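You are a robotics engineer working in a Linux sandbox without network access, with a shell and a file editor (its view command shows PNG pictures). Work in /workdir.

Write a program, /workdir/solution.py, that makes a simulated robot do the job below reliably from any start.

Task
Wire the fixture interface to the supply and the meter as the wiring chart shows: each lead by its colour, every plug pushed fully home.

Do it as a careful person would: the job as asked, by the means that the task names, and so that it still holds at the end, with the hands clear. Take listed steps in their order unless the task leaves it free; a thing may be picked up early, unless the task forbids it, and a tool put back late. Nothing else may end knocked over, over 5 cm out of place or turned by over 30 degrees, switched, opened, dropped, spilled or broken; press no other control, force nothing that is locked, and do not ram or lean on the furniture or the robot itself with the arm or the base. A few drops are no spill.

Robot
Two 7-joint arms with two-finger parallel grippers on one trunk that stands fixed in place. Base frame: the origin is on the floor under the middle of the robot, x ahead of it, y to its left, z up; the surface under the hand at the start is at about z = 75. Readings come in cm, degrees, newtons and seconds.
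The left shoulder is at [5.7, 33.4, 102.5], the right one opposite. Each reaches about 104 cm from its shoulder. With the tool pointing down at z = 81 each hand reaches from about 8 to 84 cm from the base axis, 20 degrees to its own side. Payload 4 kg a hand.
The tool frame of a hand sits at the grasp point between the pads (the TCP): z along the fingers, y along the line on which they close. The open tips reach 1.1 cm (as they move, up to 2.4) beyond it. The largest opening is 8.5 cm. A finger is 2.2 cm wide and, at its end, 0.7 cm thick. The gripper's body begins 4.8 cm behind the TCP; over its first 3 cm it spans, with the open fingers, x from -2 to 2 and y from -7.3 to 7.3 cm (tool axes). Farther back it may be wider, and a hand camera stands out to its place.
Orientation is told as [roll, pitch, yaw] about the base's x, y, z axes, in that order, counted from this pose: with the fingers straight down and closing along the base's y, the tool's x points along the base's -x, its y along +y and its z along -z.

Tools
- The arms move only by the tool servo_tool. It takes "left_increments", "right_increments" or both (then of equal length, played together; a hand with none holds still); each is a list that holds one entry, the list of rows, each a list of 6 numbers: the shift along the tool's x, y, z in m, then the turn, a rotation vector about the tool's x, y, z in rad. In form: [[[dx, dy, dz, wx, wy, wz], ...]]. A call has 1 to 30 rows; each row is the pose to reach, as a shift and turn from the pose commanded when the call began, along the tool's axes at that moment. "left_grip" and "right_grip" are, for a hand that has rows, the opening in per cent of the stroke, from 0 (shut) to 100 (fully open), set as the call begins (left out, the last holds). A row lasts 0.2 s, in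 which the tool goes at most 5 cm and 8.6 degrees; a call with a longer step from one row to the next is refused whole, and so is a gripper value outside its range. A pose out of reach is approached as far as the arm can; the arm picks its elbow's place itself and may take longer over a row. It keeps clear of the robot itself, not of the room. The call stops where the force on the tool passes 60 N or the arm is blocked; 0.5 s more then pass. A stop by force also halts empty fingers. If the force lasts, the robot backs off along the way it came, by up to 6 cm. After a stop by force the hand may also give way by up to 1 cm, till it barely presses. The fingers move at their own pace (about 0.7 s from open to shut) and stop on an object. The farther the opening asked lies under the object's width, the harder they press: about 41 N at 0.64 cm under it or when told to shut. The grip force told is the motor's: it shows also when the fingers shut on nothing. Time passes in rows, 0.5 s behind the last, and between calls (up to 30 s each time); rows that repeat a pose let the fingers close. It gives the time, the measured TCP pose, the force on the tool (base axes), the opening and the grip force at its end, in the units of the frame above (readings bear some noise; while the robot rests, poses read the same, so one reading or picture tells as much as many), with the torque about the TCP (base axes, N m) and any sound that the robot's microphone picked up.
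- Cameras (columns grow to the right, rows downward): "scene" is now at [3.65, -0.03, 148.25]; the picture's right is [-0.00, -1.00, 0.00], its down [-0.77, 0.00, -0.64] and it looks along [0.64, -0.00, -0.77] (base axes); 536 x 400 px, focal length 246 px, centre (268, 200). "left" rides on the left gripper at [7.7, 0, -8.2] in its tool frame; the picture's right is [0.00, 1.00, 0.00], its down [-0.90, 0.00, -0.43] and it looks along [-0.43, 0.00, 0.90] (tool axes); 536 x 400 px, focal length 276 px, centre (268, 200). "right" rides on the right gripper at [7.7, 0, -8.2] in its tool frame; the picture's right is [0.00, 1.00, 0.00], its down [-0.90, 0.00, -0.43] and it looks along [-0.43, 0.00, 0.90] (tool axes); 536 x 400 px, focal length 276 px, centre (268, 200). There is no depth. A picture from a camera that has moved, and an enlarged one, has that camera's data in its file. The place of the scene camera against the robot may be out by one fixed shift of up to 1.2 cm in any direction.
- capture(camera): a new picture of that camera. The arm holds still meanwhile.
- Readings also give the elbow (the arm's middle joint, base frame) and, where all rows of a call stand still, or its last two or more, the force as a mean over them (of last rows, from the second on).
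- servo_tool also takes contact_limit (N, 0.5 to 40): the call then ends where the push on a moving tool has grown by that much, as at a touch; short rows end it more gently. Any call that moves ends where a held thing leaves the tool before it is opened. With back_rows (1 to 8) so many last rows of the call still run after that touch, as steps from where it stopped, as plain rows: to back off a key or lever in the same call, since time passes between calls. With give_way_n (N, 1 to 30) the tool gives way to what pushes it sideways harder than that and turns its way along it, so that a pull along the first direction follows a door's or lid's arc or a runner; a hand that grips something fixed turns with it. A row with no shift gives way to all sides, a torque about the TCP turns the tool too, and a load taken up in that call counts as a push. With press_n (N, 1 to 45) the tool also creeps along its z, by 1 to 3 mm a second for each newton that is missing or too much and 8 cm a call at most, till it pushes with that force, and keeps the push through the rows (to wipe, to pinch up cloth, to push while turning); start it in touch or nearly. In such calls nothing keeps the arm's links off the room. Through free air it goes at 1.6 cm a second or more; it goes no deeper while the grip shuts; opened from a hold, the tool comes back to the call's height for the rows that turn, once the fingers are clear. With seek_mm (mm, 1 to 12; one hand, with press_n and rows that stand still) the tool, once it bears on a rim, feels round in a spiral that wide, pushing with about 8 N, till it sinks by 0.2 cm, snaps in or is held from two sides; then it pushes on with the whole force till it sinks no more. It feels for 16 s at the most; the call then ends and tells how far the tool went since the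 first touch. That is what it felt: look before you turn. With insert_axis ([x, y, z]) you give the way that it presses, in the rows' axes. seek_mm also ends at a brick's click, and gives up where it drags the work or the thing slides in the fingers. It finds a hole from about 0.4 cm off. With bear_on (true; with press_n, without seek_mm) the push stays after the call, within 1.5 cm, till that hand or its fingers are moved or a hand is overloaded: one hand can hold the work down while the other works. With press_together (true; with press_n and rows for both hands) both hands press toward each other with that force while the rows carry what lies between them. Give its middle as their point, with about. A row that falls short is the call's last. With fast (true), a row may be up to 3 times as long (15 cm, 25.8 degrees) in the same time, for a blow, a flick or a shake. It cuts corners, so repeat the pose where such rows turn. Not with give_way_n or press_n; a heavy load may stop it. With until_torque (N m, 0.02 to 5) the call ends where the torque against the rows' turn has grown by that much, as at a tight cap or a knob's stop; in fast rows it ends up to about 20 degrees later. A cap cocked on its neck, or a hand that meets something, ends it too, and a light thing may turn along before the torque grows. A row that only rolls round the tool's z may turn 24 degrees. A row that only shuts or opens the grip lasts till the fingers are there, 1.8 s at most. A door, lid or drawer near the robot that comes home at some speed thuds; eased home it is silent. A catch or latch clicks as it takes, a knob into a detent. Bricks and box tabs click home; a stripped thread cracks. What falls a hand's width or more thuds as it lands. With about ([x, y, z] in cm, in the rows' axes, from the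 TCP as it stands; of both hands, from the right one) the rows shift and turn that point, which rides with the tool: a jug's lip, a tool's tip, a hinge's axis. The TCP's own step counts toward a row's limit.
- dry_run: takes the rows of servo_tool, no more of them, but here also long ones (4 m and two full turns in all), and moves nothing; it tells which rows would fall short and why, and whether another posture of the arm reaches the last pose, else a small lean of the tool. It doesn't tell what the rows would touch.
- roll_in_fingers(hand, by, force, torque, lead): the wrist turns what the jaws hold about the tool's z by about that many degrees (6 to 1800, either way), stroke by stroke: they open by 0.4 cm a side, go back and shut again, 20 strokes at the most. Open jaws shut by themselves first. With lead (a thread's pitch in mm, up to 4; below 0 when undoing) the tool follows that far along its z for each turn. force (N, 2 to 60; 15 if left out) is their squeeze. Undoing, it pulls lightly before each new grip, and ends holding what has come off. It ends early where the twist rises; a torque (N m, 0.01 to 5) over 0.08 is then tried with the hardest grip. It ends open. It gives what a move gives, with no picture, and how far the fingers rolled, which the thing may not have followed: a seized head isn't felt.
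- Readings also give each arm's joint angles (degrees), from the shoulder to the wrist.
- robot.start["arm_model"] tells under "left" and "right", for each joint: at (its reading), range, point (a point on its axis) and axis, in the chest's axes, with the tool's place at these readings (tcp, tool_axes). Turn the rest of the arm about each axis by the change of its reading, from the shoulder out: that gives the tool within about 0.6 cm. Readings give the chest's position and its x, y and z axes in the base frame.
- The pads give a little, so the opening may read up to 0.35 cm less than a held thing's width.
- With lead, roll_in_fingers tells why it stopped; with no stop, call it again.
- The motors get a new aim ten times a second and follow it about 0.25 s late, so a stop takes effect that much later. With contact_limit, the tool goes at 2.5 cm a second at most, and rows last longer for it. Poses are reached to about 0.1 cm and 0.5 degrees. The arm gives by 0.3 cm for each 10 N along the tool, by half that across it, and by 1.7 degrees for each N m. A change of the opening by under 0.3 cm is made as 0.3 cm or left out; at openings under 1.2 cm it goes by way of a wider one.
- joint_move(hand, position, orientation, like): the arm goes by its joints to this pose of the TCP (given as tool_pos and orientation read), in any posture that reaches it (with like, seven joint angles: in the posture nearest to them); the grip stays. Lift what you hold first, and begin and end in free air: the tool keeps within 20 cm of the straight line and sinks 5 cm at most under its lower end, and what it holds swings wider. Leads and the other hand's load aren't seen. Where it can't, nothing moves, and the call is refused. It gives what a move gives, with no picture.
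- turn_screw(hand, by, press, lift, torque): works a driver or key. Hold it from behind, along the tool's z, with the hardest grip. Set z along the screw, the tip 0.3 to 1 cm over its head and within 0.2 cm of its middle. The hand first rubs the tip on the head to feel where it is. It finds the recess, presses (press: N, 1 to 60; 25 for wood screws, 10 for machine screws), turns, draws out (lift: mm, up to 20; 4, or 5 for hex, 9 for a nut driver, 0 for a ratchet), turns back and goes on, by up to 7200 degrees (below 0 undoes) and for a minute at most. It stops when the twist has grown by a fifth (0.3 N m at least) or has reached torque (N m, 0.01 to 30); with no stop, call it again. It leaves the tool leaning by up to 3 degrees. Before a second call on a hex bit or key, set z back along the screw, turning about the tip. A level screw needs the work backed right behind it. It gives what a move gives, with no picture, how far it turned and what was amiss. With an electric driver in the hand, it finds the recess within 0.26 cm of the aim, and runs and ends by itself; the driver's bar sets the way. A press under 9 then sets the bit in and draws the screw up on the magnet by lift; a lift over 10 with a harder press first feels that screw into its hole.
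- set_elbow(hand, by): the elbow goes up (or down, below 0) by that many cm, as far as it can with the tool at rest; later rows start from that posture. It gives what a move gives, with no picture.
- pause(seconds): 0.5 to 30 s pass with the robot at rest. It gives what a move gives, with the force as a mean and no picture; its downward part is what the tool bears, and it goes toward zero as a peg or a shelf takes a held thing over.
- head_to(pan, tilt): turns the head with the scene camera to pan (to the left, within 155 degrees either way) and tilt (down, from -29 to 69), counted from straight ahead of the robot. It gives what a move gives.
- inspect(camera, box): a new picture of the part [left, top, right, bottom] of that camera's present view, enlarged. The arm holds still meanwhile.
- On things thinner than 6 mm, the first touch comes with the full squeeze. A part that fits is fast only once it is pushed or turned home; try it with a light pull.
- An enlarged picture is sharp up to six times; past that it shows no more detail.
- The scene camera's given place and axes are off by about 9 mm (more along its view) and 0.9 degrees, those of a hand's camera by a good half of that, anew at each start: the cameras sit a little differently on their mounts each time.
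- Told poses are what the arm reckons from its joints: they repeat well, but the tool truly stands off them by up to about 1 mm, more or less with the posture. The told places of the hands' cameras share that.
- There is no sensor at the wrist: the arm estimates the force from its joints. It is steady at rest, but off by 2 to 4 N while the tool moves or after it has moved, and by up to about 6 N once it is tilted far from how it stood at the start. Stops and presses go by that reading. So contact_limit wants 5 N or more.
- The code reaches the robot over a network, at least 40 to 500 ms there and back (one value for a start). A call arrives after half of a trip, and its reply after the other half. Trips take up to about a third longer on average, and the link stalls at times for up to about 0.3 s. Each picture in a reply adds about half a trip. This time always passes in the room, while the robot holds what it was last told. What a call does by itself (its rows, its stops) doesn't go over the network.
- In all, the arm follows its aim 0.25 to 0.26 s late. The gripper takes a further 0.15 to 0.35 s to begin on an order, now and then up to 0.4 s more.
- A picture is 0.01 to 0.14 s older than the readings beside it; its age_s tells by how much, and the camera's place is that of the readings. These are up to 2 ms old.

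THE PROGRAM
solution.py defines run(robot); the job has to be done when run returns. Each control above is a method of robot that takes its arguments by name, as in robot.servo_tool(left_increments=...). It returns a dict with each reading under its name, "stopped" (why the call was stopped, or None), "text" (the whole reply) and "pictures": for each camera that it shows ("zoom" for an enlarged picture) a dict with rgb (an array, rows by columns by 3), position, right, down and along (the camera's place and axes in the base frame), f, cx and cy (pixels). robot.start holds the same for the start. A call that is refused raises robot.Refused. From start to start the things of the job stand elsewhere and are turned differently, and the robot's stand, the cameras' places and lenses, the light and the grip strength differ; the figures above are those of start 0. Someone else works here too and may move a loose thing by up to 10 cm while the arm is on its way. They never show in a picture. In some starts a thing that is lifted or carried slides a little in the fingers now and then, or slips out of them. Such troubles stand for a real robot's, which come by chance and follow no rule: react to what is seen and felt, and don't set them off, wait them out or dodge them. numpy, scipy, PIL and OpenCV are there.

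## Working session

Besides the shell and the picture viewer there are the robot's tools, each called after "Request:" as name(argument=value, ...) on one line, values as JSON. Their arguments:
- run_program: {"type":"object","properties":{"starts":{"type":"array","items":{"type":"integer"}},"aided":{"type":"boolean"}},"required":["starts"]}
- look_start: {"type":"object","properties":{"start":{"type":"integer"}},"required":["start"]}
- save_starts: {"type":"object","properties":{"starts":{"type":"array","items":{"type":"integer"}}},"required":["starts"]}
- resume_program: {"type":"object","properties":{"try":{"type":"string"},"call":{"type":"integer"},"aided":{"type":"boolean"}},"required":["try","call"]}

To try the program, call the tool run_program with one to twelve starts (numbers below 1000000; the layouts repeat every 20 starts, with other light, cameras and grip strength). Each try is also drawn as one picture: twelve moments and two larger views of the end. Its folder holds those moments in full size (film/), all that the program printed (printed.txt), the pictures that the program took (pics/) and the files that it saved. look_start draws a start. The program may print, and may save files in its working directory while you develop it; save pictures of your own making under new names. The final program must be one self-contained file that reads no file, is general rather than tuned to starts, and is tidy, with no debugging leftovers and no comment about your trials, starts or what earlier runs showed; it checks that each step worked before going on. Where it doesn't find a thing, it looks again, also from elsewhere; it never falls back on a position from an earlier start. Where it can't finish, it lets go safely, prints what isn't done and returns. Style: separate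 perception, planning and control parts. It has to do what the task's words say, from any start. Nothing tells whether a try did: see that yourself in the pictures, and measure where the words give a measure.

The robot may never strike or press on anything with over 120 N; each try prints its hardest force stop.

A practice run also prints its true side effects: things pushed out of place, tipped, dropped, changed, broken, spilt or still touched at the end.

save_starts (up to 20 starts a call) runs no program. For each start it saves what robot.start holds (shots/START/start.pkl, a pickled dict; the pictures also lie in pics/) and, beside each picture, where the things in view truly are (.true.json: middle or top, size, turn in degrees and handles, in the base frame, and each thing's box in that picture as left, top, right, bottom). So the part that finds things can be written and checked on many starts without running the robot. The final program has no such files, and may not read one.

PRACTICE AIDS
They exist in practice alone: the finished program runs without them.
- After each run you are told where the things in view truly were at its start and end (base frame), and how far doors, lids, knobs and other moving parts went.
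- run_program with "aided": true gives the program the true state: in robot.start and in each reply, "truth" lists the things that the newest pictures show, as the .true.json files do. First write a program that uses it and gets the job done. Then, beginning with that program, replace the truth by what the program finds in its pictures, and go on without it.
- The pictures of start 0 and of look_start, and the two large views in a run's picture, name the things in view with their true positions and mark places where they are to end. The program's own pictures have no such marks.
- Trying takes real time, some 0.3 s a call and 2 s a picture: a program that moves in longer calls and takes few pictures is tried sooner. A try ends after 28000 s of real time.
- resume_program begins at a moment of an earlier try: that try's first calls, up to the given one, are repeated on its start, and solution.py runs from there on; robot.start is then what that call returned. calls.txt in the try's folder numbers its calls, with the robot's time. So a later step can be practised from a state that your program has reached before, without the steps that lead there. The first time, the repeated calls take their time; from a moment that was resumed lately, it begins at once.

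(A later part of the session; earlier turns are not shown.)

View /workdir/tmp/a.png

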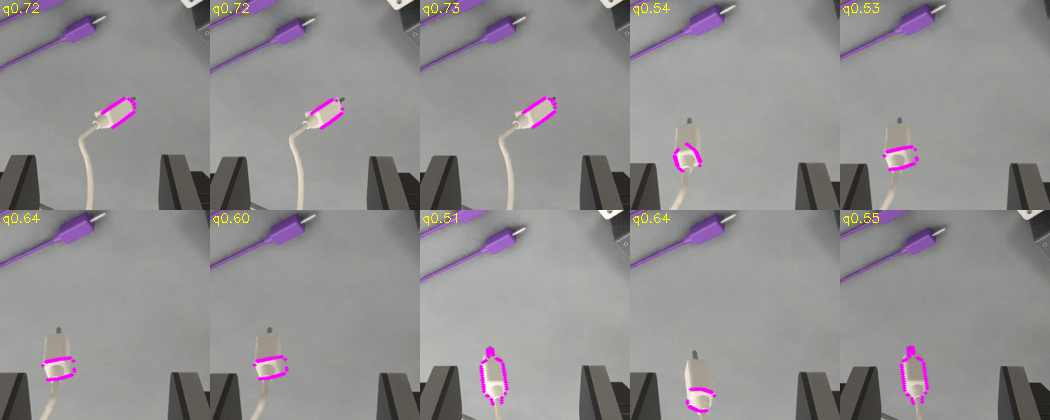

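```bash
cd /workdir && wc -l parts/*.py && cat parts/p00_head.py parts/p10_geometry.py
```

```text
   68 parts/p00_head.py
  161 parts/p10_geometry.py
  172 parts/p20_sockets.py
  268 parts/p30_plugs.py
   65 parts/p40_chart.py
  172 parts/p50_planning.py
  258 parts/p60_control.py
  460 parts/p70_job.py
 1624 total
"""Wires the fixture interface to the supply and the meter as the wiring chart shows."""

from contextlib import suppress
from copy import copy
from dataclasses import dataclass
from itertools import permutations, product

import cv2
import numpy as np
from scipy import ndimage
from scipy.optimize import least_squares, linear_sum_assignment
from scipy.spatial.distance import cdist
from scipy.spatial.transform import Rotation
from scipy.special import erf

UP = np.array([0.0, 0.0, 1.0])

# Sockets and boxes (all lengths in cm)
SOCKET_COUNTS = {"interface": 10, "supply": 4, "meter": 4}
INSTRUMENT_SIDES = {"supply": 1, "meter": -1}
SOCKET_PITCH = 3.4
HOLE_RADIUS, BRASS_RADIUS, COLLAR_RADIUS = 0.21, 0.47, 0.83
BOX_HEIGHT = 4.8
BENCH_GUESS = 75.0
CHART_BEHIND, CHART_LEAN, DOT_RADIUS = 9.0, 15.0, 0.6

# How far a camera may sit off on its mount (cm, rad), and a joint off its zero (rad)
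FAULT_SPREAD = np.r_[np.full(3, 0.6), np.full(3, 0.012), np.full(7, 0.0015)]
RING_NOISE = 0.025

# Plugs and leads
BODY_LENGTH, BODY_WIDTH, BODY_ROUNDING = 2.75, 1.3, 0.2
PIN_LENGTH, BOOT_LENGTH = 1.4, 0.85
HANGING_LENGTH, CORD_BEND = 27.7, 2.0
PIN_RADIUS, BOOT_RADII = 0.17, (0.43, 0.3)
TIP = np.array([0.0, 0.0, BODY_LENGTH / 2 + PIN_LENGTH])
HUES = {"red": (2, 10), "orange": (26, 10), "yellow": (52, 13), "green": (139, 28), "blue": (219, 18),
        "purple": (267, 20)}
COLOURS = (*HUES, "black", "white")

# How far a guess of a plug's pose may be off: shifts (cm) and turns (degrees) in the plug's axes
LYING_SPREAD = np.array([0.05, 2.0, 2.0, 30.0, 2.0, 2.0])
PROPPED_SPREAD = np.array([0.6, 2.0, 2.0, 30.0, 15.0, 15.0])
SEATED_SPREAD = np.array([0.06, 0.06, 1.0, 2.0, 2.0, 10.0])
HANGING_SPREAD = np.array([3.0, 3.0, 1.5, 6.0, 6.0, 30.0])
HELD_SPREAD = np.array([1.0, 0.08, 1.0, 1.0, 10.0, 4.0])
EDGE_NOISE, VIEW_DISAGREEMENT = 0.05, 0.04
SURE = 0.55

# How far a plug may be seen to stand out (cm) and still be home, or still have its pin in the hole
HOME, IN_HOLE = 0.32, 1.05

# The robot
PLAIN_POSTURE = (-15.0, 12.0, -15.0, 85.0, 2.0, 85.0)
SHOULDER_TO_WRIST, WRIST_TO_TOOL = 73.5, 31.0
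STROKE, PAD_HALF_WIDTH, PAD_TIP = 8.5, 1.1, 2.4
USUAL_SLANT, USUAL_HOLD = 38.0, np.array([-0.05, 0.0, 2.1])
PICK_OPENING, CATCH_OPENING, RELEASE_OPENING = 2.6, 3.9, 2.3
PUSH, ARM_STIFFNESS = 24.0, 25.0
ROCKING = [(0, 0)] * 2 + [(0, -2), (0, -4), (2, -2.5), (2.5, 0), (2, 2.5), (0, 4), (-2, 2.5), (-2.5, 0), (-2, -2.5),
                          (0, -6), (0, 0), (0, 6), (0, 0)]
ROW_CM, ROW_DEGREES, ROWS_PER_CALL = 4.2, 7.5, 30


class Setback(Exception):
    """A step didn't work; the job may still be taken up again from what the senses tell."""


# ============================================================================
# Geometry
# ============================================================================

def unit(v):
    v = np.asarray(v, float)
    return v / np.linalg.norm(v, axis=-1, keepdims=True)


def level(azimuth):
    """The level unit vector with this azimuth (degrees from the base's x)."""
    a = np.radians(azimuth)
    return np.array([np.cos(a), np.sin(a), 0.0])


def azimuth_of(v):
    return float(np.degrees(np.arctan2(v[1], v[0])))


def wrap(degrees):
    return (degrees + 180.0) % 360.0 - 180.0


def ramp(value, none, full):
    return np.clip((value - none) / (full - none), 0.0, 1.0)


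def axes_from(z, x):
    """Axes (as columns) with this z, and their x as near to the given one as may be."""
    z = unit(z)
    x = unit(np.asarray(x, float) - z * (z @ x))
    return np.column_stack([x, np.cross(z, x), z])


@dataclass
class Pose:
    at: np.ndarray
    axes: np.ndarray

    def shifted(self, shift):
        return Pose(self.at + shift, self.axes)

    def to_base(self, points):
        return self.at + np.asarray(points, float) @ self.axes.T

    def to_tool(self, points):
        return (np.asarray(points, float) - self.at) @ self.axes

    def carrying(self, other):
        """The pose in the base frame of something that has the pose `other` in this frame."""
        return Pose(self.to_base(other.at), self.axes @ other.axes)

    def seeing(self, other):
        """The pose in this frame of something that has the pose `other` in the base frame."""
        return Pose(self.to_tool(other.at), self.axes.T @ other.axes)

    def nudged(self, change):
        """Shifted by three numbers (cm) and turned by three more (rad), all in its own axes."""
        return self.carrying(Pose(np.asarray(change[:3], float), Rotation.from_rotvec(change[3:]).as_matrix()))

    def gap(self, other):
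        """Distance (cm) and angle (degrees) to another pose."""
        return (float(np.linalg.norm(other.at - self.at)),
                float(np.degrees(Rotation.from_matrix(self.axes.T @ other.axes).magnitude())))


def stance(at, azimuth, lean=0.0, roll=0.0):
    """A tool pose with the camera toward `azimuth`, the hand leaning that way by `lean`, rolled about that line."""
    return Pose(np.asarray(at, float),
                Rotation.from_euler("ZXY", [azimuth, roll, lean], degrees=True).as_matrix() * [1, -1, -1])


def stance_angles(pose):
    """Azimuth, lean and roll of a tool pose."""
    return Rotation.from_matrix(pose.axes * [1, -1, -1]).as_euler("ZXY", degrees=True)[[0, 2, 1]]


def plane_grid(centre, half, step, first=(1, 0, 0), second=(0, 1, 0)):
    """Points of a rectangle, `step` apart, as an array of rows and columns."""
    a, b = (np.arange(-round(h / step), round(h / step) + 1) * step for h in half)
    return (np.asarray(centre, float) + a[:, None, None] * np.asarray(first, float)
            + b[None, :, None] * np.asarray(second, float))


ORIGIN = Pose(np.zeros(3), np.eye(3))


class Linkage:
    """The joints of an arm."""

    def __init__(self, start, name):
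        model = start["arm_model"][name]
        chest = Pose(np.array(start["chest position"], float), np.array(start["chest axes"], float).T)
        self.angles, self.points = np.array(model["at"], float), chest.to_base(model["point"])
        self.axes = unit(np.array(model["axis"], float) @ chest.axes.T)
        self.tool = chest.carrying(Pose(np.array(model["tcp"], float), np.array(model["tool_axes"], float).T))

    def links(self, angles):
        """How each link, from the chest to the hand, is carried away from where the model has it."""
        links = [ORIGIN]
        for point, axis, change in zip(self.points, self.axes, np.radians(angles - self.angles)):
            turn = Rotation.from_rotvec(axis * change).as_matrix()
            links.append(links[-1].carrying(Pose(point - turn @ point, turn)))
        return links

    def tool_at(self, angles):
        return self.links(angles)[-1].carrying(self.tool)

    def twists(self, angles):
        """For each joint, the shift and turn (as for Pose.nudged at the origin) that a radian of it gives the hand."""
        return np.array([np.r_[np.cross(link.to_base(point), link.axes @ axis), link.axes @ axis]
                         for link, point, axis in zip(self.links(angles), self.points, self.axes)])


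class View:
    """A picture and its pinhole camera.

    `faults` put the told camera right: a shift and a turn on its mount, then the zero errors of the seven joints
    that carry it, whose `twists` are those of the moment of the picture.
    """

    def __init__(self, picture, faults=np.zeros(13), twists=np.zeros((7, 6))):
        self.rgb = np.asarray(picture["rgb"], np.float32)
        told = Rotation.from_matrix(np.column_stack([picture[k] for k in ("right", "down", "along")]))
        self.told, self.twists = Pose(np.asarray(picture["position"], float), told.as_matrix()), twists
        self.f = float(picture["f"])
        self.centre = np.array([picture["cx"], picture["cy"]], float) - 0.5
        self.size = np.array(self.rgb.shape[1::-1])
        self.correct(faults)

    def correct(self, faults):
        pose = ORIGIN.nudged(faults[6:] @ self.twists).carrying(self.told).nudged(faults[:6])
        self.at, self.axes = pose.at, pose.axes
        return self

    def project(self, points):
        d = (np.asarray(points, float) - self.at) @ self.axes
        return self.centre + self.f * d[..., :2] / np.maximum(d[..., 2:], 1e-3)

    def ray(self, pixels):
        flat = (np.asarray(pixels, float) - self.centre) / self.f
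        return unit(np.concatenate([flat, np.ones(flat.shape[:-1] + (1,))], -1) @ self.axes.T)

    def on_plane(self, pixels, point, normal=UP):
        d = self.ray(pixels)
        return self.at + d * ((np.asarray(point) - self.at) @ normal / (d @ normal))[..., None]

    def shows(self, points):
        pixels = self.project(points)
        return np.all((pixels >= 0) & (pixels <= self.size - 1), axis=-1)

    def sample(self, points, image=None):
        """The picture's values at a grid of points; zero where it doesn't show them."""
        pixels = np.clip(self.project(points), -1e4, 1e4).astype(np.float32)
        return cv2.remap(self.rgb if image is None else image, pixels[..., 0], pixels[..., 1],
                         cv2.INTER_LINEAR, borderMode=cv2.BORDER_CONSTANT)

    def pixel_size(self, point):
        return float(np.linalg.norm(np.asarray(point) - self.at)) / self.f
```

```bash
cd /workdir && cat parts/p30_plugs.py
```

```text
# ============================================================================
# Perception: plugs. A plug's frame sits in the middle of its body, z along the pin.
# ============================================================================

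def likeness(rgb, colour, grey):
    """How much each pixel looks like a lead of this colour (0 to 1); `grey` is the bench's brightness."""
    hue, saturation, value = np.moveaxis(cv2.cvtColor(rgb.astype(np.float32) / 255, cv2.COLOR_RGB2HSV), -1, 0)
    if colour == "black":
        return ramp(value / grey, 0.72, 0.5) * ramp(saturation * value, 0.17, 0.1)
    if colour == "white":
        return ramp(value, min(1.02 * grey, 0.8), min(1.2 * grey, 0.92)) * ramp(saturation, 0.24, 0.14)
    middle, spread = HUES[colour]
    return ramp(np.abs(wrap(hue - middle)), 1.4 * spread, 0.8 * spread) * ramp(saturation, 0.2, 0.36) \
        * ramp(value, 0.06, 0.12)


def bench_grey(view):
    """The brightness of the bench, or of what else is plain and grey in a picture."""
    brightest, darkest = view.rgb[::4, ::4].max(-1) / 255, view.rgb[::4, ::4].min(-1) / 255
    plain = brightest[(brightest > 0.33) & (darkest > 0.75 * brightest)]
    return float(np.median(plain)) if plain.size else 0.55


def find_blobs(view, colour, point, most=8):
    """Pixels of the patches of this colour that are about as large as a plug at `point`."""
    scale = min(1.0, 8 * view.pixel_size(point))
    match = cv2.resize(likeness(view.rgb, colour, bench_grey(view)), None, fx=scale, fy=scale,
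                       interpolation=cv2.INTER_AREA)
    per_cm = scale / view.pixel_size(point)
    score = cv2.GaussianBlur(match, (0, 0), 0.5 * per_cm) - cv2.GaussianBlur(match, (0, 0), 2.0 * per_cm)
    peaks = np.argwhere((score == ndimage.maximum_filter(score, int(2 * per_cm))) & (score > 0.3))
    return (peaks[np.argsort(-score[tuple(peaks.T)])[:most], ::-1] + 0.5) / scale - 0.5


@dataclass
class Block:
    pose: Pose
    half: np.ndarray

    def hides(self, eye, points, beyond=False):
        """Which lines of sight to the points cross the block on their way (with `beyond`: anywhere)."""
        start = self.pose.to_tool(eye)
        way = self.pose.to_tool(points) - start
        way = np.where(np.abs(way) < 1e-9, 1e-9, way)
        one, other = (-self.half - start) / way, (self.half - start) / way
        enters, leaves = np.minimum(one, other).max(-1), np.maximum(one, other).min(-1)
        return (enters < leaves) & (beyond | (enters < 1))

    def distance(self, points):
        return np.linalg.norm(np.maximum(np.abs(self.pose.to_tool(points)) - self.half, 0), axis=-1)


def block(pose, middle, half):
    return Block(pose.nudged([*middle, 0, 0, 0]), np.asarray(half, float))


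def finger_blocks(tool, width):
    """The two finger tips of a hand, with a small margin."""
    return [block(tool, [0, side * (width / 2 + 0.45), -0.5], [PAD_HALF_WIDTH + 0.1, 0.42, PAD_TIP + 0.6])
            for side in (1, -1)]


def outline_samples():
    """Balls whose rims can lie on a plug's outline: centre, the line they sit on, their side, radius, part."""
    inner = np.array([BODY_WIDTH, BODY_WIDTH, BODY_LENGTH]) / 2 - BODY_ROUNDING
    x, y, z = axes = np.eye(3)
    samples = []
    for along, first, second in ((0, 1, 2), (1, 2, 0), (2, 0, 1)):
        for a, b, share in product((1, -1), (1, -1), np.linspace(-0.9, 0.9, 12 if along == 2 else 6)):
            sides = a * axes[first], b * axes[second]
            samples.append(((sides[0] + sides[1] + share * axes[along]) * inner, axes[along], sides,
                            BODY_ROUNDING, BODY))
    for side in (x, -x):
        for share in np.linspace(0.2, 0.85, 4):
            samples.append((-z * (BODY_LENGTH / 2 + share * BOOT_LENGTH), z, (side, side),
                            np.interp(share, [0, 1], BOOT_RADII), BOOT))
        for share in np.linspace(0.2, 0.85, 9):
            samples.append((z * (BODY_LENGTH / 2 + share * PIN_LENGTH), z, (side, side), PIN_RADIUS, PIN))
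    return [np.array(column) for column in zip(*samples)]


BODY, BOOT, PIN = range(3)
OUTLINE = outline_samples()


def outline(plug, view, hiding):
    """Points of a plug's outline as the view would show it, their outward normals and their parts."""
    centres, lines, sides, radii, parts = OUTLINE
    normals = unit(np.cross(lines, centres - plug.to_tool(view.at)))
    facing = np.einsum("kij,kj->ki", sides, normals)
    outward = np.where(facing[:, 0] >= 0, 1.0, -1.0)
    normals = (normals * outward[:, None]) @ plug.axes.T
    points = plug.to_base(centres) + normals * radii[:, None]
    body = block(plug, [0, 0, 0], np.array([BODY_WIDTH, BODY_WIDTH, BODY_LENGTH]) / 2)
    ends = [block(plug, [0, 0, TIP[2] / 2], [0.26, 0.26, TIP[2] / 2]), block(plug, [0, 0, -2], [0.4, 0.4, 1])]
    merged = np.where(parts == BODY, np.any([end.hides(view.at, points, True) for end in ends], axis=0),
                      body.hides(view.at, points, True))
    seen = (facing[:, 1] * outward >= 0) & ~merged & view.shows(points)
    for obstacle in hiding:
        seen &= ~obstacle.hides(view.at, points)
    return points[seen], normals[seen], parts[seen]


def find_edges(view, colour, grey, points, normals, parts, reach):
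    """For each outline point: how far out along its normal the plug's edge lies, and how clear it is."""
    step = max(0.02, 0.5 * view.pixel_size(points[0]))
    count = int(np.ceil(2 * reach / step))
    offsets = np.arange(-count - 4, count + 5) * step
    strip = view.sample(points[:, None] + normals[:, None] * offsets[:, None])
    match = likeness(strip, colour, grey)
    shaded = match if colour in HUES else np.maximum(match, 0.6 * ramp(np.ptp(strip, axis=-1), 45, 25))
    inside, outside = (shaded[:, :-8] + shaded[:, 1:-7]) / 2, (match[:, 8:] + match[:, 7:-1]) / 2
    roots = ndimage.gaussian_filter1d(np.sqrt(strip + 8), 0.8, axis=1)
    change = np.linalg.norm(roots[:, 5:-3] - roots[:, 3:-5], axis=-1)
    clear = change ** 2 / (change ** 2 + 0.8) * np.where(parts[:, None] == PIN, 0.5, inside * (1 - 0.7 * outside))
    offsets = offsets[4:-4]
    favour = clear * change ** 0.5 * np.exp(-0.5 * (offsets / reach) ** 2)
    best, rows = np.clip(favour.argmax(1), 1, len(offsets) - 2), np.arange(len(points))
    near = best[:, None] + [-1, 0, 1]
    weights = favour[rows[:, None], near] ** 2 + 1e-12
    return (weights * offsets[near]).sum(1) / weights.sum(1), clear[rows, best]


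@dataclass
class Sighting:
    """A plug's pose, and the share of its outline that the pictures bear out."""
    pose: Pose
    quality: float


def fit_plug(views, colour, guess, spread, hiding=(), start=None, reaches=(0.4, 0.3, 0.2, 0.15, 0.1, 0.07)):
    """Fits a plug's outline to the views. `spread` tells how far (cm, degrees; plug's axes) the guess may be off."""
    spread = np.r_[spread[:3], np.radians(spread[3:]), np.full(3 * len(views), VIEW_DISAGREEMENT)]
    greys = [bench_grey(view) for view in views]
    state = np.r_[np.zeros(6) if start is None else start, np.zeros(3 * len(views))]
    quality = 0.0
    for reach in reaches:
        plug = guess.nudged(state[:6])
        slopes, misses, clears = [], [], []
        for k, view in enumerate(views):
            points, normals, parts = outline(plug.shifted(state[6 + 3 * k:9 + 3 * k]), view, hiding)
            if len(points):
                miss, clear = find_edges(view, colour, greys[k], points, normals, parts, reach)
                slope = np.zeros((len(points), len(state)))
                slope[:, :3], slope[:, 3:6] = normals @ guess.axes, np.cross(points - plug.at, normals) @ plug.axes
                slope[:, 6 + 3 * k:9 + 3 * k] = normals
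                slopes.append(slope), misses.append(miss), clears.append(clear)
        if not slopes:
            return Sighting(plug, 0.0)
        slope, miss, clear = np.vstack(slopes), np.concatenate(misses), np.concatenate(clears)
        step = np.zeros(len(state))
        for tolerance in (reach, reach / 2, reach / 3):
            weights = clear / (1 + ((miss - slope @ step) / tolerance) ** 2) / EDGE_NOISE ** 2
            step = np.linalg.solve(slope.T @ (slope * weights[:, None]) + np.diag(spread ** -2),
                                   slope.T @ (weights * miss) - state / spread ** 2)
        state = state + step
        tolerance = max(0.045, max(view.pixel_size(plug.at) for view in views))
        quality = float(np.mean(ramp(clear, 0.05, 0.3) * np.exp(-0.5 * ((miss - slope @ step) / tolerance) ** 2)))
    plug = guess.nudged(state[:6])
    shown = max(view.shows(plug.to_base(OUTLINE[0])).mean() for view in views)
    return Sighting(plug, quality * float(ramp(shown, 0.5, 0.9)))


def best_of(sightings):
    return max(sightings, key=lambda sighting: sighting.quality, default=Sighting(None, 0.0))


def stands_out(view, colour, plug):
    """How far a lying plug is borne out by its surroundings: filled with its colour, set off, and on a cord."""
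    along, across = plug.axes[:, 2], plug.axes[:, 1]
    body = plane_grid(plug.at, (1.0, 0.3), 0.1, along, across)
    beside = np.vstack([plane_grid(plug.at + across * side * 1.6, (1.6, 0.2), 0.2, along, across) for side in (1, -1)])
    fan = np.array([level(azimuth_of(-along) + turn) for turn in range(-50, 51, 2)])
    cord = plug.to_base([0, 0, -BODY_LENGTH / 2 - BOOT_LENGTH]) + np.linspace(0.4, 1.4, 4)[:, None, None] * fan
    if not view.shows(beside).all():
        return 0.0
    body, beside, cord = (likeness(view.sample(points), colour, bench_grey(view)) for points in (body, beside, cord))
    return float(ramp(body.mean(), 0.2, 0.6) * ramp(beside.mean(), 0.5, 0.2) * ramp(cord.max(1).mean(), 0.0, 0.4))


def find_lying(view, colour, height):
    """The plugs of this colour that lie on a level surface in the view, the clearest first."""
    found = []
    for pixel in find_blobs(view, colour, view.on_plane(view.size / 2, UP * height), 14):
        point = view.on_plane(pixel, UP * (height + BODY_WIDTH / 2))
        fits = [fit_plug([view], colour, Pose(point, axes_from(level(azimuth), UP)), LYING_SPREAD)
                for azimuth in range(0, 360, 30)]
        found.append(best_of(Sighting(fit.pose, fit.quality * stands_out(view, colour, fit.pose)) for fit in fits))
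    return sorted(found, key=lambda sighting: -sighting.quality)


def find_resting(view, colour, plug, height, hiding):
    """A lying plug seen from near by: flat as expected or, if that fits better, turned round or propped up."""
    def fit(rise, turns, spread):
        at = view.on_plane(view.project(plug.at), UP * (height + BODY_WIDTH / 2 + rise))
        guess = Pose(at, axes_from(plug.axes[:, 2] * [1, 1, 0], UP)).nudged(np.r_[0, 0, 0, np.radians(turns)])
        return fit_plug([view], colour, guess, spread, hiding)

    flat = best_of(fit(0, [turn, 0, 0], LYING_SPREAD) for turn in (0, 180))
    if flat.quality > 0.85:
        return flat
    propped = best_of(fit(rise, [0, pitch, roll], PROPPED_SPREAD)
                      for rise, pitch, roll in product((0.3, 0.9), (-15, 0, 15), (-20, 0, 20)))
    return propped if propped.quality > flat.quality + 0.1 else flat


def fit_hanging(views, colour, points, hiding=()):
    """A plug that hangs at one of these points: plumb or, if that fits better, askew on a kinked cord."""
    def fit(point, aside, azimuth):
        return fit_plug(views, colour, Pose(point, axes_from(aside - UP, level(azimuth))), HANGING_SPREAD, hiding)

    plumb = best_of(fit(point, 0, azimuth) for point, azimuth in product(points, (0, 30, 60)))
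    if plumb.quality > 0.85:
        return plumb
    askew = best_of(fit(point, 0.6 * level(toward), toward + turn)
                    for point, toward, turn in product(points, range(0, 360, 45), (0, 45)))
    return askew if askew.quality > plumb.quality + 0.1 else plumb


def find_hanging(view, colour, expected):
    """The plug of this colour that hangs near `expected`."""
    points = [view.on_plane(pixel, expected + UP * rise)
              for pixel, rise in product(find_blobs(view, colour, expected, 5), (0, 2.5))]
    return fit_hanging([view], colour, [point for point in points if np.linalg.norm(point - expected) < 10])


def find_held(views, colour, tool, width, hold):
    """The plug in a hand's fingers, which may have slid and turned since it lay at `hold`."""
    roll = np.arccos(np.clip((width + 0.03 - 2 * BODY_ROUNDING) / (BODY_WIDTH - 2 * BODY_ROUNDING) / 2 ** 0.5, 0, 1))
    roll = np.pi / 4 - roll if width > BODY_WIDTH + 0.1 else 0.0
    flat = tool.carrying(Pose(hold.at * [1, 0, 1], axes_from(hold.axes[:, 2] * [1, 0, 1], [1, 0, 0])))
    fingers = finger_blocks(tool, width)
    rough = best_of(fit_plug(views, colour, flat.nudged([0, 0, 0, 0, 0, sign * roll]), HELD_SPREAD, fingers,
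                             np.r_[across, 0, along, 0, np.radians(turn), 0])
                    for sign, across, along, turn in
                    product((1, -1) if roll else (0,), (-0.5, 0, 0.5), (-0.5, 0, 0.5), (-10, 0, 10)))
    return best_of(fit_plug(views, colour, rough.pose, HELD_SPREAD, fingers,
                            np.r_[across, 0, 0, 0, np.radians(turn), 0], (0.1, 0.1, 0.07))
                   for across, turn in product(np.linspace(-0.3, 0.3, 7), (-4, 0, 4)))


def find_seated(view, colour, socket, heading, hiding=()):
    """The plug that stands in a socket, or on it."""
    home = Pose(socket + UP * BODY_LENGTH / 2, axes_from(-UP, level(heading)))
    return best_of(fit_plug([view], colour, home.nudged([0, 0, 0, 0, 0, np.radians(roll)]), SEATED_SPREAD, hiding,
                            np.r_[0, 0, -proud, 0, 0, 0]) for proud, roll in product((0, 0.6, 1.3), (0, 30, 60)))


def protrusion(plug, socket):
    """How far a plug stands out of its socket, more than one that is home."""
    return float(plug.at[2] - socket[2] - BODY_LENGTH / 2)


def shows_home(view, colour, socket, heading):
    """Whether a view shows a plug of this colour home in a socket, and nothing of the socket's brass."""
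    rings, seen = find_rings(view, socket, (2, 2)), find_seated(view, colour, socket, heading)
    return not np.any(cdist(rings[rings[:, 3] > 0.85, :3], [socket]) < 0.5) and seen.quality > SURE - 0.1 \
        and protrusion(seen.pose, socket) < HOME + 0.1


def crowding(view, colour, plug):
    """The share of the room for the fingers, beside a lying plug, that other leads take up."""
    room = plane_grid(plug.at - plug.axes[:, 2] * 0.6 - UP * 0.3, (2.0, 2.3), 0.1, plug.axes[:, 2], plug.axes[:, 1])
    rgb, grey = view.sample(room), bench_grey(view)
    return float(np.mean(np.max([likeness(rgb, other, grey) for other in COLOURS
                                 if other not in (colour, "black")], axis=0) > 0.7))
```

```bash
cd /workdir && cat parts/p50_planning.py parts/p60_control.py
```

```text
# ============================================================================
# Planning. Azimuths are those for a lead on the left; `side` mirrors them for the right.
# ============================================================================

HAND_SHAPE = np.array([[x, y, z] for xs, ys, z in [
    ((-1.1, 1.1), (-2.0, 2.0), 2.3), ((-1.3, 1.3), (-3.2, 3.2), -0.5), ((-2, 2), (-5.5, 0, 5.5), -4.8),
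    ((-4, 4, 6, 7, 8, 9, 10), (-3, 3), -7), ((-4, 4, 10), (-4, 4), -11), ((-5, 5), (-5, 5), -20)]
    for x in xs for y in ys])


@dataclass
class Bench:
    """Where the boxes stand, and the places that follow from it."""
    rows: dict
    chart: Pose = None

    @property
    def interface(self):
        return self.rows["interface"]

    @property
    def height(self):
        return self.interface.middle[2] - BOX_HEIGHT

    @property
    def middle(self):
        return np.mean([self.interface.middle, np.mean([self.rows[box].middle for box in INSTRUMENT_SIDES], 0)], 0)

    def boxes(self):
        return [block(row.frame, [0 if box == "interface" else 2.0, 0, -BOX_HEIGHT / 2],
                      [4.2 if box == "interface" else 5.7, row.half_length + 2.9, BOX_HEIGHT / 2])
                for box, row in self.rows.items()]

    def obstacles(self):
        """The boxes, the plugs that may stand on them, and the chart."""
        return [*self.boxes(), block(self.chart, [-5, 0, -6], [16, 19, 5]),
                *(block(row.frame, [0, 0, 3], [1, row.half_length + 1, 3]) for row in self.rows.values())]

    def beside(self, side, across, back):
        """A point of the bench top, counted from the middle of the interface."""
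        row = self.interface
        return row.middle + row.left * side * across + row.back * back - UP * BOX_HEIGHT

    def place_of(self, point):
        """How far a point lies to the left of the interface's middle, and how far behind it."""
        return (point - self.interface.middle) @ np.column_stack([self.interface.left, self.interface.back])

    def open_to(self, view, point):
        """Whether a point lies on the part of the bench that this job takes up, with no box in the view's way."""
        across, back = self.place_of(point)
        return abs(across) < 48 and -22 < back < 36 and not any(box.hides(view.at, point) for box in self.boxes())

    def hanging_place(self, side):
        """Where a lead's free plug is let hang: over open bench, in reach of both hands."""
        return self.beside(side, 25, np.clip(52 - self.interface.middle[0], -4, 6)) + UP * 11


def working_order(leads):
    """Each instrument from its inner socket outward, so that the hand at work leans over empty sockets only."""
    return sorted(leads, key=lambda lead: (-INSTRUMENT_SIDES[lead.instrument],
                                           -INSTRUMENT_SIDES[lead.instrument] * lead.instrument_socket))


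def waiting_stance(hand, azimuth, across=38):
    return stance([44, hand.side * across, 110], hand.side * azimuth)


def over_bench(tool, height):
    """A tool pose moved up or down till its finger tips just clear a level."""
    tips = tool.to_base(list(product((-PAD_HALF_WIDTH, PAD_HALF_WIDTH), (-1.7, 1.7), [PAD_TIP])))
    return tool.shifted(UP * (height + 0.12 - tips[:, 2].min()))


@dataclass
class Pick:
    """A way to take a lying plug by its sides: the camera toward the pin or turned from it, pitched and rolled."""
    turn: float
    pitch: float
    roll: float

    @property
    def cost(self):
        """Only the flat grip from behind leaves the plug ready for its socket."""
        ready = not self.turn and self.pitch >= 46
        return abs(self.roll) / 5 + ((52 - self.pitch) / 30 if ready else 3 + self.turn / 180 * (1 + self.pitch / 30))

    def tool(self, plug, height):
        azimuth = azimuth_of(plug.axes[:, 2]) + self.turn
        pitch = self.pitch if self.turn else min(self.pitch, 60 + np.degrees(np.arcsin(plug.axes[2, 2])))
        behind = plug.at - level(azimuth) * 2.03 * np.sin(np.radians(pitch))
        tool = over_bench(stance(behind, azimuth, -pitch, self.roll), max(height, plug.at[2] - BODY_WIDTH / 2))
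        sideways = level(azimuth + 90)
        return tool.shifted(sideways * tool.to_tool(plug.at)[1] / (sideways @ tool.axes[:, 1]))


def room_for(tool, obstacles, shape=HAND_SHAPE):
    return min(obstacle.distance(tool.to_base(shape)).min() for obstacle in obstacles)


def ranked_picks(bench, hand, found):
    """Plugs, and the ways to take them that are in reach and clear of the boxes; the best first."""
    obstacles, options = bench.obstacles(), []
    for (plug, penalty), *angles in product(found, (0, 180), (52, 46, 30, 15, 0), (0, 6, -6, 12, -12)):
        pick = Pick(*angles)
        tool = pick.tool(plug, bench.height)
        room, spare = room_for(tool, obstacles), SHOULDER_TO_WRIST - hand.stretch(tool)
        if room > 0.3 and spare > 1.0 and hand.seam_distance(tool) > 15:
            options.append((pick.cost + penalty + 0.3 / room + 0.3 / spare + ramp(spare, 25, 45), plug, pick))
    return [option[1:] for option in sorted(options, key=lambda option: option[0])]


def slant_of(hold):
    """The angle between a held plug and the fingers: the hand leans by that much when the pin points down."""
    return float(np.degrees(np.arctan2(hold.axes[0, 2], hold.axes[2, 2])))


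def ready_for_socket(bench, hold, socket, azimuth):
    """Whether a held plug can be pushed home: firmly gripped, at a fit slant, and with the hand clear of the boxes."""
    slant = np.radians(slant_of(hold))
    along, across = hold.at @ hold.axes[:, 2], hold.at @ [-np.cos(slant), 0, np.sin(slant)]
    finger_tips = PAD_TIP * np.cos(slant) + PAD_HALF_WIDTH * np.sin(slant) - 0.2
    home = holding(hold, azimuth, socket - UP * PIN_LENGTH, TIP)
    return 25 < slant_of(hold) < 55 and 0.4 < across < 2.35 and finger_tips + 0.15 < along + BODY_LENGTH / 2 < 3.9 \
        and room_for(home, bench.boxes(), HAND_SHAPE[HAND_SHAPE[:, 2] < -4]) > 0.02


def placing(grip_point, point, azimuth, lean, roll=0.0):
    """The tool pose that has this point of the tool frame at that point of the room."""
    tool = stance([0, 0, 0], azimuth, lean, roll)
    return tool.shifted(point - tool.to_base(grip_point))


def holding(hold, azimuth, point, part=np.zeros(3)):
    """The tool pose that has the held plug pin down, or as nearly as is handy, with this part of it at a point."""
    return placing(hold.to_base(part), point, azimuth, np.clip(slant_of(hold), 25, 55))


def dangling(hold, place, azimuth, lean=0.0):
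    """The tool pose from which the other plug of the held lead hangs at a place."""
    pin = stance([0, 0, 0], azimuth, lean).carrying(hold).axes[:, 2]
    bend = np.arccos(pin[2])
    out, down = CORD_BEND * (1 - np.cos(bend)), HANGING_LENGTH - CORD_BEND * (bend - np.sin(bend))
    return placing(hold.to_base([0, 0, -BODY_LENGTH / 2 - BOOT_LENGTH]),
                   place + UP * down + level(azimuth_of(pin)) * out, azimuth, lean)


def laying(hold, point, azimuth):
    """The tool pose that has the held plug lying on the bench at a point."""
    lean = np.clip(slant_of(hold) - np.copysign(90, slant_of(hold)), -52, 15)
    return over_bench(placing(hold.at, point, azimuth, lean), point[2] + 0.15)


def catching(hand, plug, usual, leeway=20):
    """The tool pose that takes a hanging plug, by its flat sides as far as the hand may turn from `usual`.

    A steeper hand than the usual one would push the cord aside.
    """
    def tool(azimuth):
        tilt = np.degrees(np.arcsin(plug.axes[:, 2] @ level(azimuth)))
        return placing(USUAL_HOLD, plug.at, azimuth, np.clip(USUAL_SLANT - tilt, 40, 52))

    square = np.clip((azimuth_of(plug.axes[:, 0]) - usual + 45) % 90 - 45, -leeway, leeway)
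    turns = sorted(np.linspace(-leeway, leeway, 9), key=lambda turn: abs(turn - square))
    tools = [tool(usual + turn) for turn in turns]
    return next((tool for tool in tools if hand.stretch(tool) < SHOULDER_TO_WRIST - 1.5), min(tools, key=hand.stretch))


def backed_off(tool, out, up=0.0):
    """A tool pose moved level toward the side that the hand leans to, and up."""
    return tool.shifted(level(stance_angles(tool)[0]) * out * np.sign(stance_angles(tool)[1]) + UP * up)


# ============================================================================
# Control: hands and cameras
# ============================================================================

class Hand:
    """One arm: its readings, and how the plug lies in its fingers."""

    def __init__(self, start, name, side):
        self.name, self.side, self.linkage = name, side, Linkage(start, name)
        self.shoulder = self.linkage.points[1]
        self.zero_errors, self.hold = np.zeros(7), None
        self.note(start)

    def note(self, reply):
        if f"{self.name}_tool_pos" in reply:
            turn = Rotation.from_euler("xyz", reply[f"{self.name}_orientation"], degrees=True).as_matrix()
            self.told = Pose(np.array(reply[f"{self.name}_tool_pos"], float), turn * [-1, 1, -1])
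            self.width, self.push = float(reply[f"{self.name}_width"]), float(reply[f"{self.name}_force"][2])
            self.elbow = np.array(reply[f"{self.name}_elbow"], float)
            self.angles = np.array(reply[f"{self.name}_joint angles"], float)
            self.twists = self.linkage.twists(self.angles)

    @property
    def pose(self):
        return ORIGIN.nudged(self.zero_errors @ self.twists).carrying(self.told)

    @property
    def plug(self):
        return self.pose.carrying(self.hold)

    @property
    def flipped(self):
        """Whether the wrist is bent the wrong way, in which its joints soon come to their ends."""
        return self.angles[5] < 0

    def fingers(self):
        return finger_blocks(self.pose, self.width)

    def is_at(self, goal, slack=1.0):
        distance, angle = self.pose.gap(goal)
        return distance < slack and angle < 4 * slack

    def elbow_drop(self):
        """How far the elbow has swung down from its highest place: in cm, and in degrees."""
        arm = unit(self.pose.to_base([0, 0, -WRIST_TO_TOOL]) - self.shoulder)
        bend = np.cross(arm, np.cross(self.elbow - self.shoulder, arm))
        highest = np.linalg.norm(bend) * np.hypot(*arm[:2])
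        return float(highest - bend[2]), float(np.degrees(np.arccos(np.clip(bend[2] / highest, -1, 1))))

    def seam(self, pose):
        """The azimuth of the camera (mirrored for the right hand) that the last joint can't turn it through."""
        return 140 + self.side * azimuth_of(pose.at - self.shoulder)

    def seam_distance(self, pose):
        return abs(wrap(self.side * stance_angles(pose)[0] - self.seam(pose)))

    def numbers(self, pose):
        """Place, azimuth, lean and roll; the azimuth is counted the way round that the last joint can go."""
        (azimuth, lean, roll), seam = stance_angles(pose), self.seam(pose)
        return np.r_[pose.at, self.side * ((self.side * azimuth - seam) % 360 + seam), lean, roll]

    def stretch(self, pose):
        """How far the wrist would be from the shoulder."""
        return float(np.linalg.norm(pose.to_base([0, 0, -WRIST_TO_TOOL]) - self.shoulder))

    def within_reach(self, pose, spare=1.5):
        """The pose, drawn toward the shoulder as far as the arm's length asks for."""
        wrist = pose.to_base([0, 0, -WRIST_TO_TOOL]) - self.shoulder
        allowed = np.sqrt(max((SHOULDER_TO_WRIST - spare) ** 2 - wrist[2] ** 2, 0))
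        return pose.shifted(-level(azimuth_of(wrist)) * max(0.0, np.hypot(*wrist[:2]) - allowed))

    def way(self, start, goal, shares):
        """Poses at these shares of the way from one pose to another."""
        a, b = self.numbers(start), self.numbers(goal)
        return [self.within_reach(stance(n[:3], *n[3:]), 0.7) for n in a + np.outer(shares, b - a)]

    def rows_needed(self, goal):
        change = self.numbers(goal) - self.numbers(self.pose)
        return max(np.linalg.norm(change[:3]) / ROW_CM, np.linalg.norm(change[3:]) / ROW_DEGREES)

    def rows(self, poses):
        steps = [self.pose.seeing(pose) for pose in poses]
        return [[np.r_[step.at / 100, Rotation.from_matrix(step.axes).as_rotvec()].tolist() for step in steps]]


def eased_shares(full_rows):
    """Shares of a way, row by row, that begin and end gently."""
    count = int(np.ceil(full_rows)) + 2
    middles = np.arange(count) + 0.5
    speeds = np.minimum(1.0, np.minimum(middles, count - middles) / 2)
    return np.cumsum(speeds) / speeds.sum() if count > 3 else np.array([0.5, 1.0])


class Machine:
    """The robot's controls, in terms of poses and views."""

    def __init__(self, robot):
        self.robot = robot
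        self.left, self.right = Hand(robot.start, "left", 1), Hand(robot.start, "right", -1)
        self.hands = {"left": self.left, "right": self.right}
        self.faults = {camera: np.zeros(13) for camera in ("scene", "left", "right")}
        self.whole = {camera: self.view(camera, robot.start["pictures"][camera]) for camera in self.faults}
        self.camera_in_tool = {name: hand.told.seeing(self.whole[name].told) for name, hand in self.hands.items()}

    def allow_for(self, faults):
        self.faults = faults
        for name, hand in self.hands.items():
            hand.zero_errors = faults[name][6:]

    def call(self, control, **arguments):
        try:
            reply = getattr(self.robot, control)(**arguments)
        except self.robot.Refused as refusal:
            raise Setback(f"{control} was refused: {refusal}") from refusal
        for hand in self.hands.values():
            hand.note(reply)
        return reply

    def servo(self, poses, openings=(), **options):
        """One call that takes each hand through its list of poses."""
        for hand, way in poses.items():
            options[f"{hand.name}_increments"] = hand.rows(way)
        for hand, opening in dict(openings).items():
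            options[f"{hand.name}_grip"] = min(100.0, 100 * opening / STROKE)
        reply = self.call("servo_tool", **options)
        self.check_holds()
        return reply

    def check_holds(self):
        lost = [hand for hand in self.hands.values() if hand.hold and hand.width < 0.6 * BODY_WIDTH]
        for hand in lost:
            hand.hold = None
        if lost:
            raise Setback("a plug slipped out of the fingers")

    def travel(self, goals, pace, openings=(), **options):
        """Takes the hands toward their goals together; gives the last reply."""
        starts = {hand: hand.pose for hand in goals}
        length = max(hand.rows_needed(goal) for hand, goal in goals.items()) / pace
        calls = max(1, int(np.ceil(length / (ROWS_PER_CALL - 3))))
        for call in range(calls):
            shares = (call + np.r_[eased_shares(length / calls), 1.0]) / calls
            ways = {hand: hand.way(starts[hand], goal, shares) for hand, goal in goals.items()}
            reply = self.servo(ways, openings, **options)
            if reply["stopped"] or not all(hand.is_at(way[-1]) for hand, way in ways.items()):
                break
        return reply

    def move(self, goals, pace=1.0, openings=(), slack=1.0, **options):
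        """Takes the hands to their goals, or within `slack` of them, and keeps the elbows up and out of the way."""
        for allowed in (1.0, slack):
            stopped = self.travel(goals, pace, openings, **options)["stopped"]
            if stopped:
                raise Setback("a move was stopped: " + stopped)
            late = [hand for hand, goal in goals.items() if not hand.is_at(hand.within_reach(goal, 0.7), allowed)]
            for hand in self.hands.values() if late else goals:
                drop, swing = hand.elbow_drop()
                if swing > (10 if late else 22):
                    self.call("set_elbow", hand=hand.name, by=min(drop + 1, 40))
            if not late:
                return
        raise Setback(f"the {late[0].name} hand can't get to where it was sent")

    def unwind(self, hand, goal):
        """Takes a hand to an upright pose by its joints, if it can, which leaves the arm in its plain posture.

        A flipped wrist has to swing far out on its way, so it is led there in steps.
        """
        plain = np.r_[PLAIN_POSTURE, np.clip(hand.seam(goal) + 220 - hand.side * hand.numbers(goal)[3], -170, 170)]
        steps = np.linspace(hand.angles, plain, 6 if hand.flipped else 2)[1:-1]
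        for pose, angles in [(hand.linkage.tool_at(angles), angles) for angles in steps] + [(goal, plain)]:
            orientation = Rotation.from_matrix(pose.axes * [-1, 1, -1]).as_euler("xyz", degrees=True)
            with suppress(Setback):
                self.call("joint_move", hand=hand.name, position=pose.at.tolist(), orientation=orientation.tolist(),
                          like=angles.tolist())

    def reaches(self, hand, goals):
        """Whether the arm could go through these poses."""
        poses = [pose for start, goal in zip([hand.pose, *goals], goals)
                 for pose in hand.way(start, goal, np.linspace(0.125, 1, 8))]
        return "fall short" not in self.call("dry_run", **{f"{hand.name}_increments": hand.rows(poses)})["text"]

    def press_down(self, hand):
        """Feels for the hole under the held plug and pushes it in; tells whether it was heard to snap home."""
        reply = self.servo({hand: [hand.pose] * 5}, press_n=PUSH, seek_mm=6, about=hand.hold.to_base(TIP).tolist(),
                           insert_axis=(hand.pose.axes.T @ -UP).tolist())
        if not reply["stopped"]:
            raise Setback("the pin didn't find its socket")
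        return "snap" in reply["text"]

    def rock_down(self, hand, socket):
        """Pushes on a plug that sticks in its socket and rocks it meanwhile; tells whether it snapped home."""
        start, idle, sunk = hand.pose, hand.push, 0.0
        pivot, aim = Pose(socket - UP * 0.4, axes_from(UP, level(stance_angles(start)[0]))), start

        def step_to(goal):
            """The arm gives under the push, so each step counts from the last aim."""
            return self.servo({hand: [hand.pose.carrying(aim.seeing(goal))] * 3})["text"], goal

        for tilt in ROCKING:
            sunk += np.clip((PUSH - 2 - (hand.push - idle)) / ARM_STIFFNESS, -0.5, 0.6)
            text, aim = step_to(pivot.nudged([0, 0, -sunk, *np.radians(tilt), 0]).carrying(pivot.seeing(start)))
            if "snap" in text:
                break
        step_to(start.shifted(UP * (hand.pose.at[2] - start.at[2] - 0.1)))
        return "snap" in text

    def set_fingers(self, openings):
        self.servo({hand: [hand.pose] * 3 for hand in openings}, openings)

    def grip(self, hand, plug):
        self.set_fingers({hand: 0})
        if not 0.85 * BODY_WIDTH < hand.width < 1.5 * BODY_WIDTH:
            raise Setback("the fingers didn't close on the plug")
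        hand.hold = hand.pose.seeing(plug)

    def let_go(self, hands, opening):
        for hand in hands:
            hand.hold = None
        self.set_fingers({hand: opening for hand in hands})

    def wait(self, seconds):
        self.call("pause", seconds=seconds)
        self.check_holds()

    def turn_head(self, pan, tilt):
        self.call("head_to", pan=pan, tilt=tilt)
        self.capture("scene")

    def view(self, name, picture):
        return View(picture, self.faults[name], *([self.hands[name].twists] if name in self.hands else []))

    def camera(self, name):
        """The whole view of a camera as it stands now, without a new picture."""
        view = copy(self.whole[name])
        if name in self.hands:
            view.told, view.twists = self.hands[name].told.carrying(self.camera_in_tool[name]), self.hands[name].twists
        return view.correct(self.faults[name])

    def viewing(self, hand, point, azimuth, lean, distance):
        """The tool pose from which the hand's camera looks straight at a point."""
        tool = stance([0, 0, 0], azimuth, lean)
        camera = tool.carrying(self.camera_in_tool[hand.name])
        return hand.within_reach(tool.shifted(point - camera.to_base([0, 0, distance])))

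    def capture(self, name):
        self.whole[name] = self.view(name, self.call("capture", camera=name)["pictures"][name])
        return self.whole[name]

    def look(self, name, point, radius):
        """An enlarged picture of what lies within `radius` of a point."""
        view = self.camera(name)
        half = np.minimum(view.size / view.size[1] * max(radius / view.pixel_size(point), 34), view.size / 2)
        middle = np.clip(view.project(point), half, view.size - half)
        box = [int(edge) for edge in np.r_[middle - half, middle + half]]
        return self.view(name, self.call("inspect", camera=name, box=box)["pictures"]["zoom"])
```

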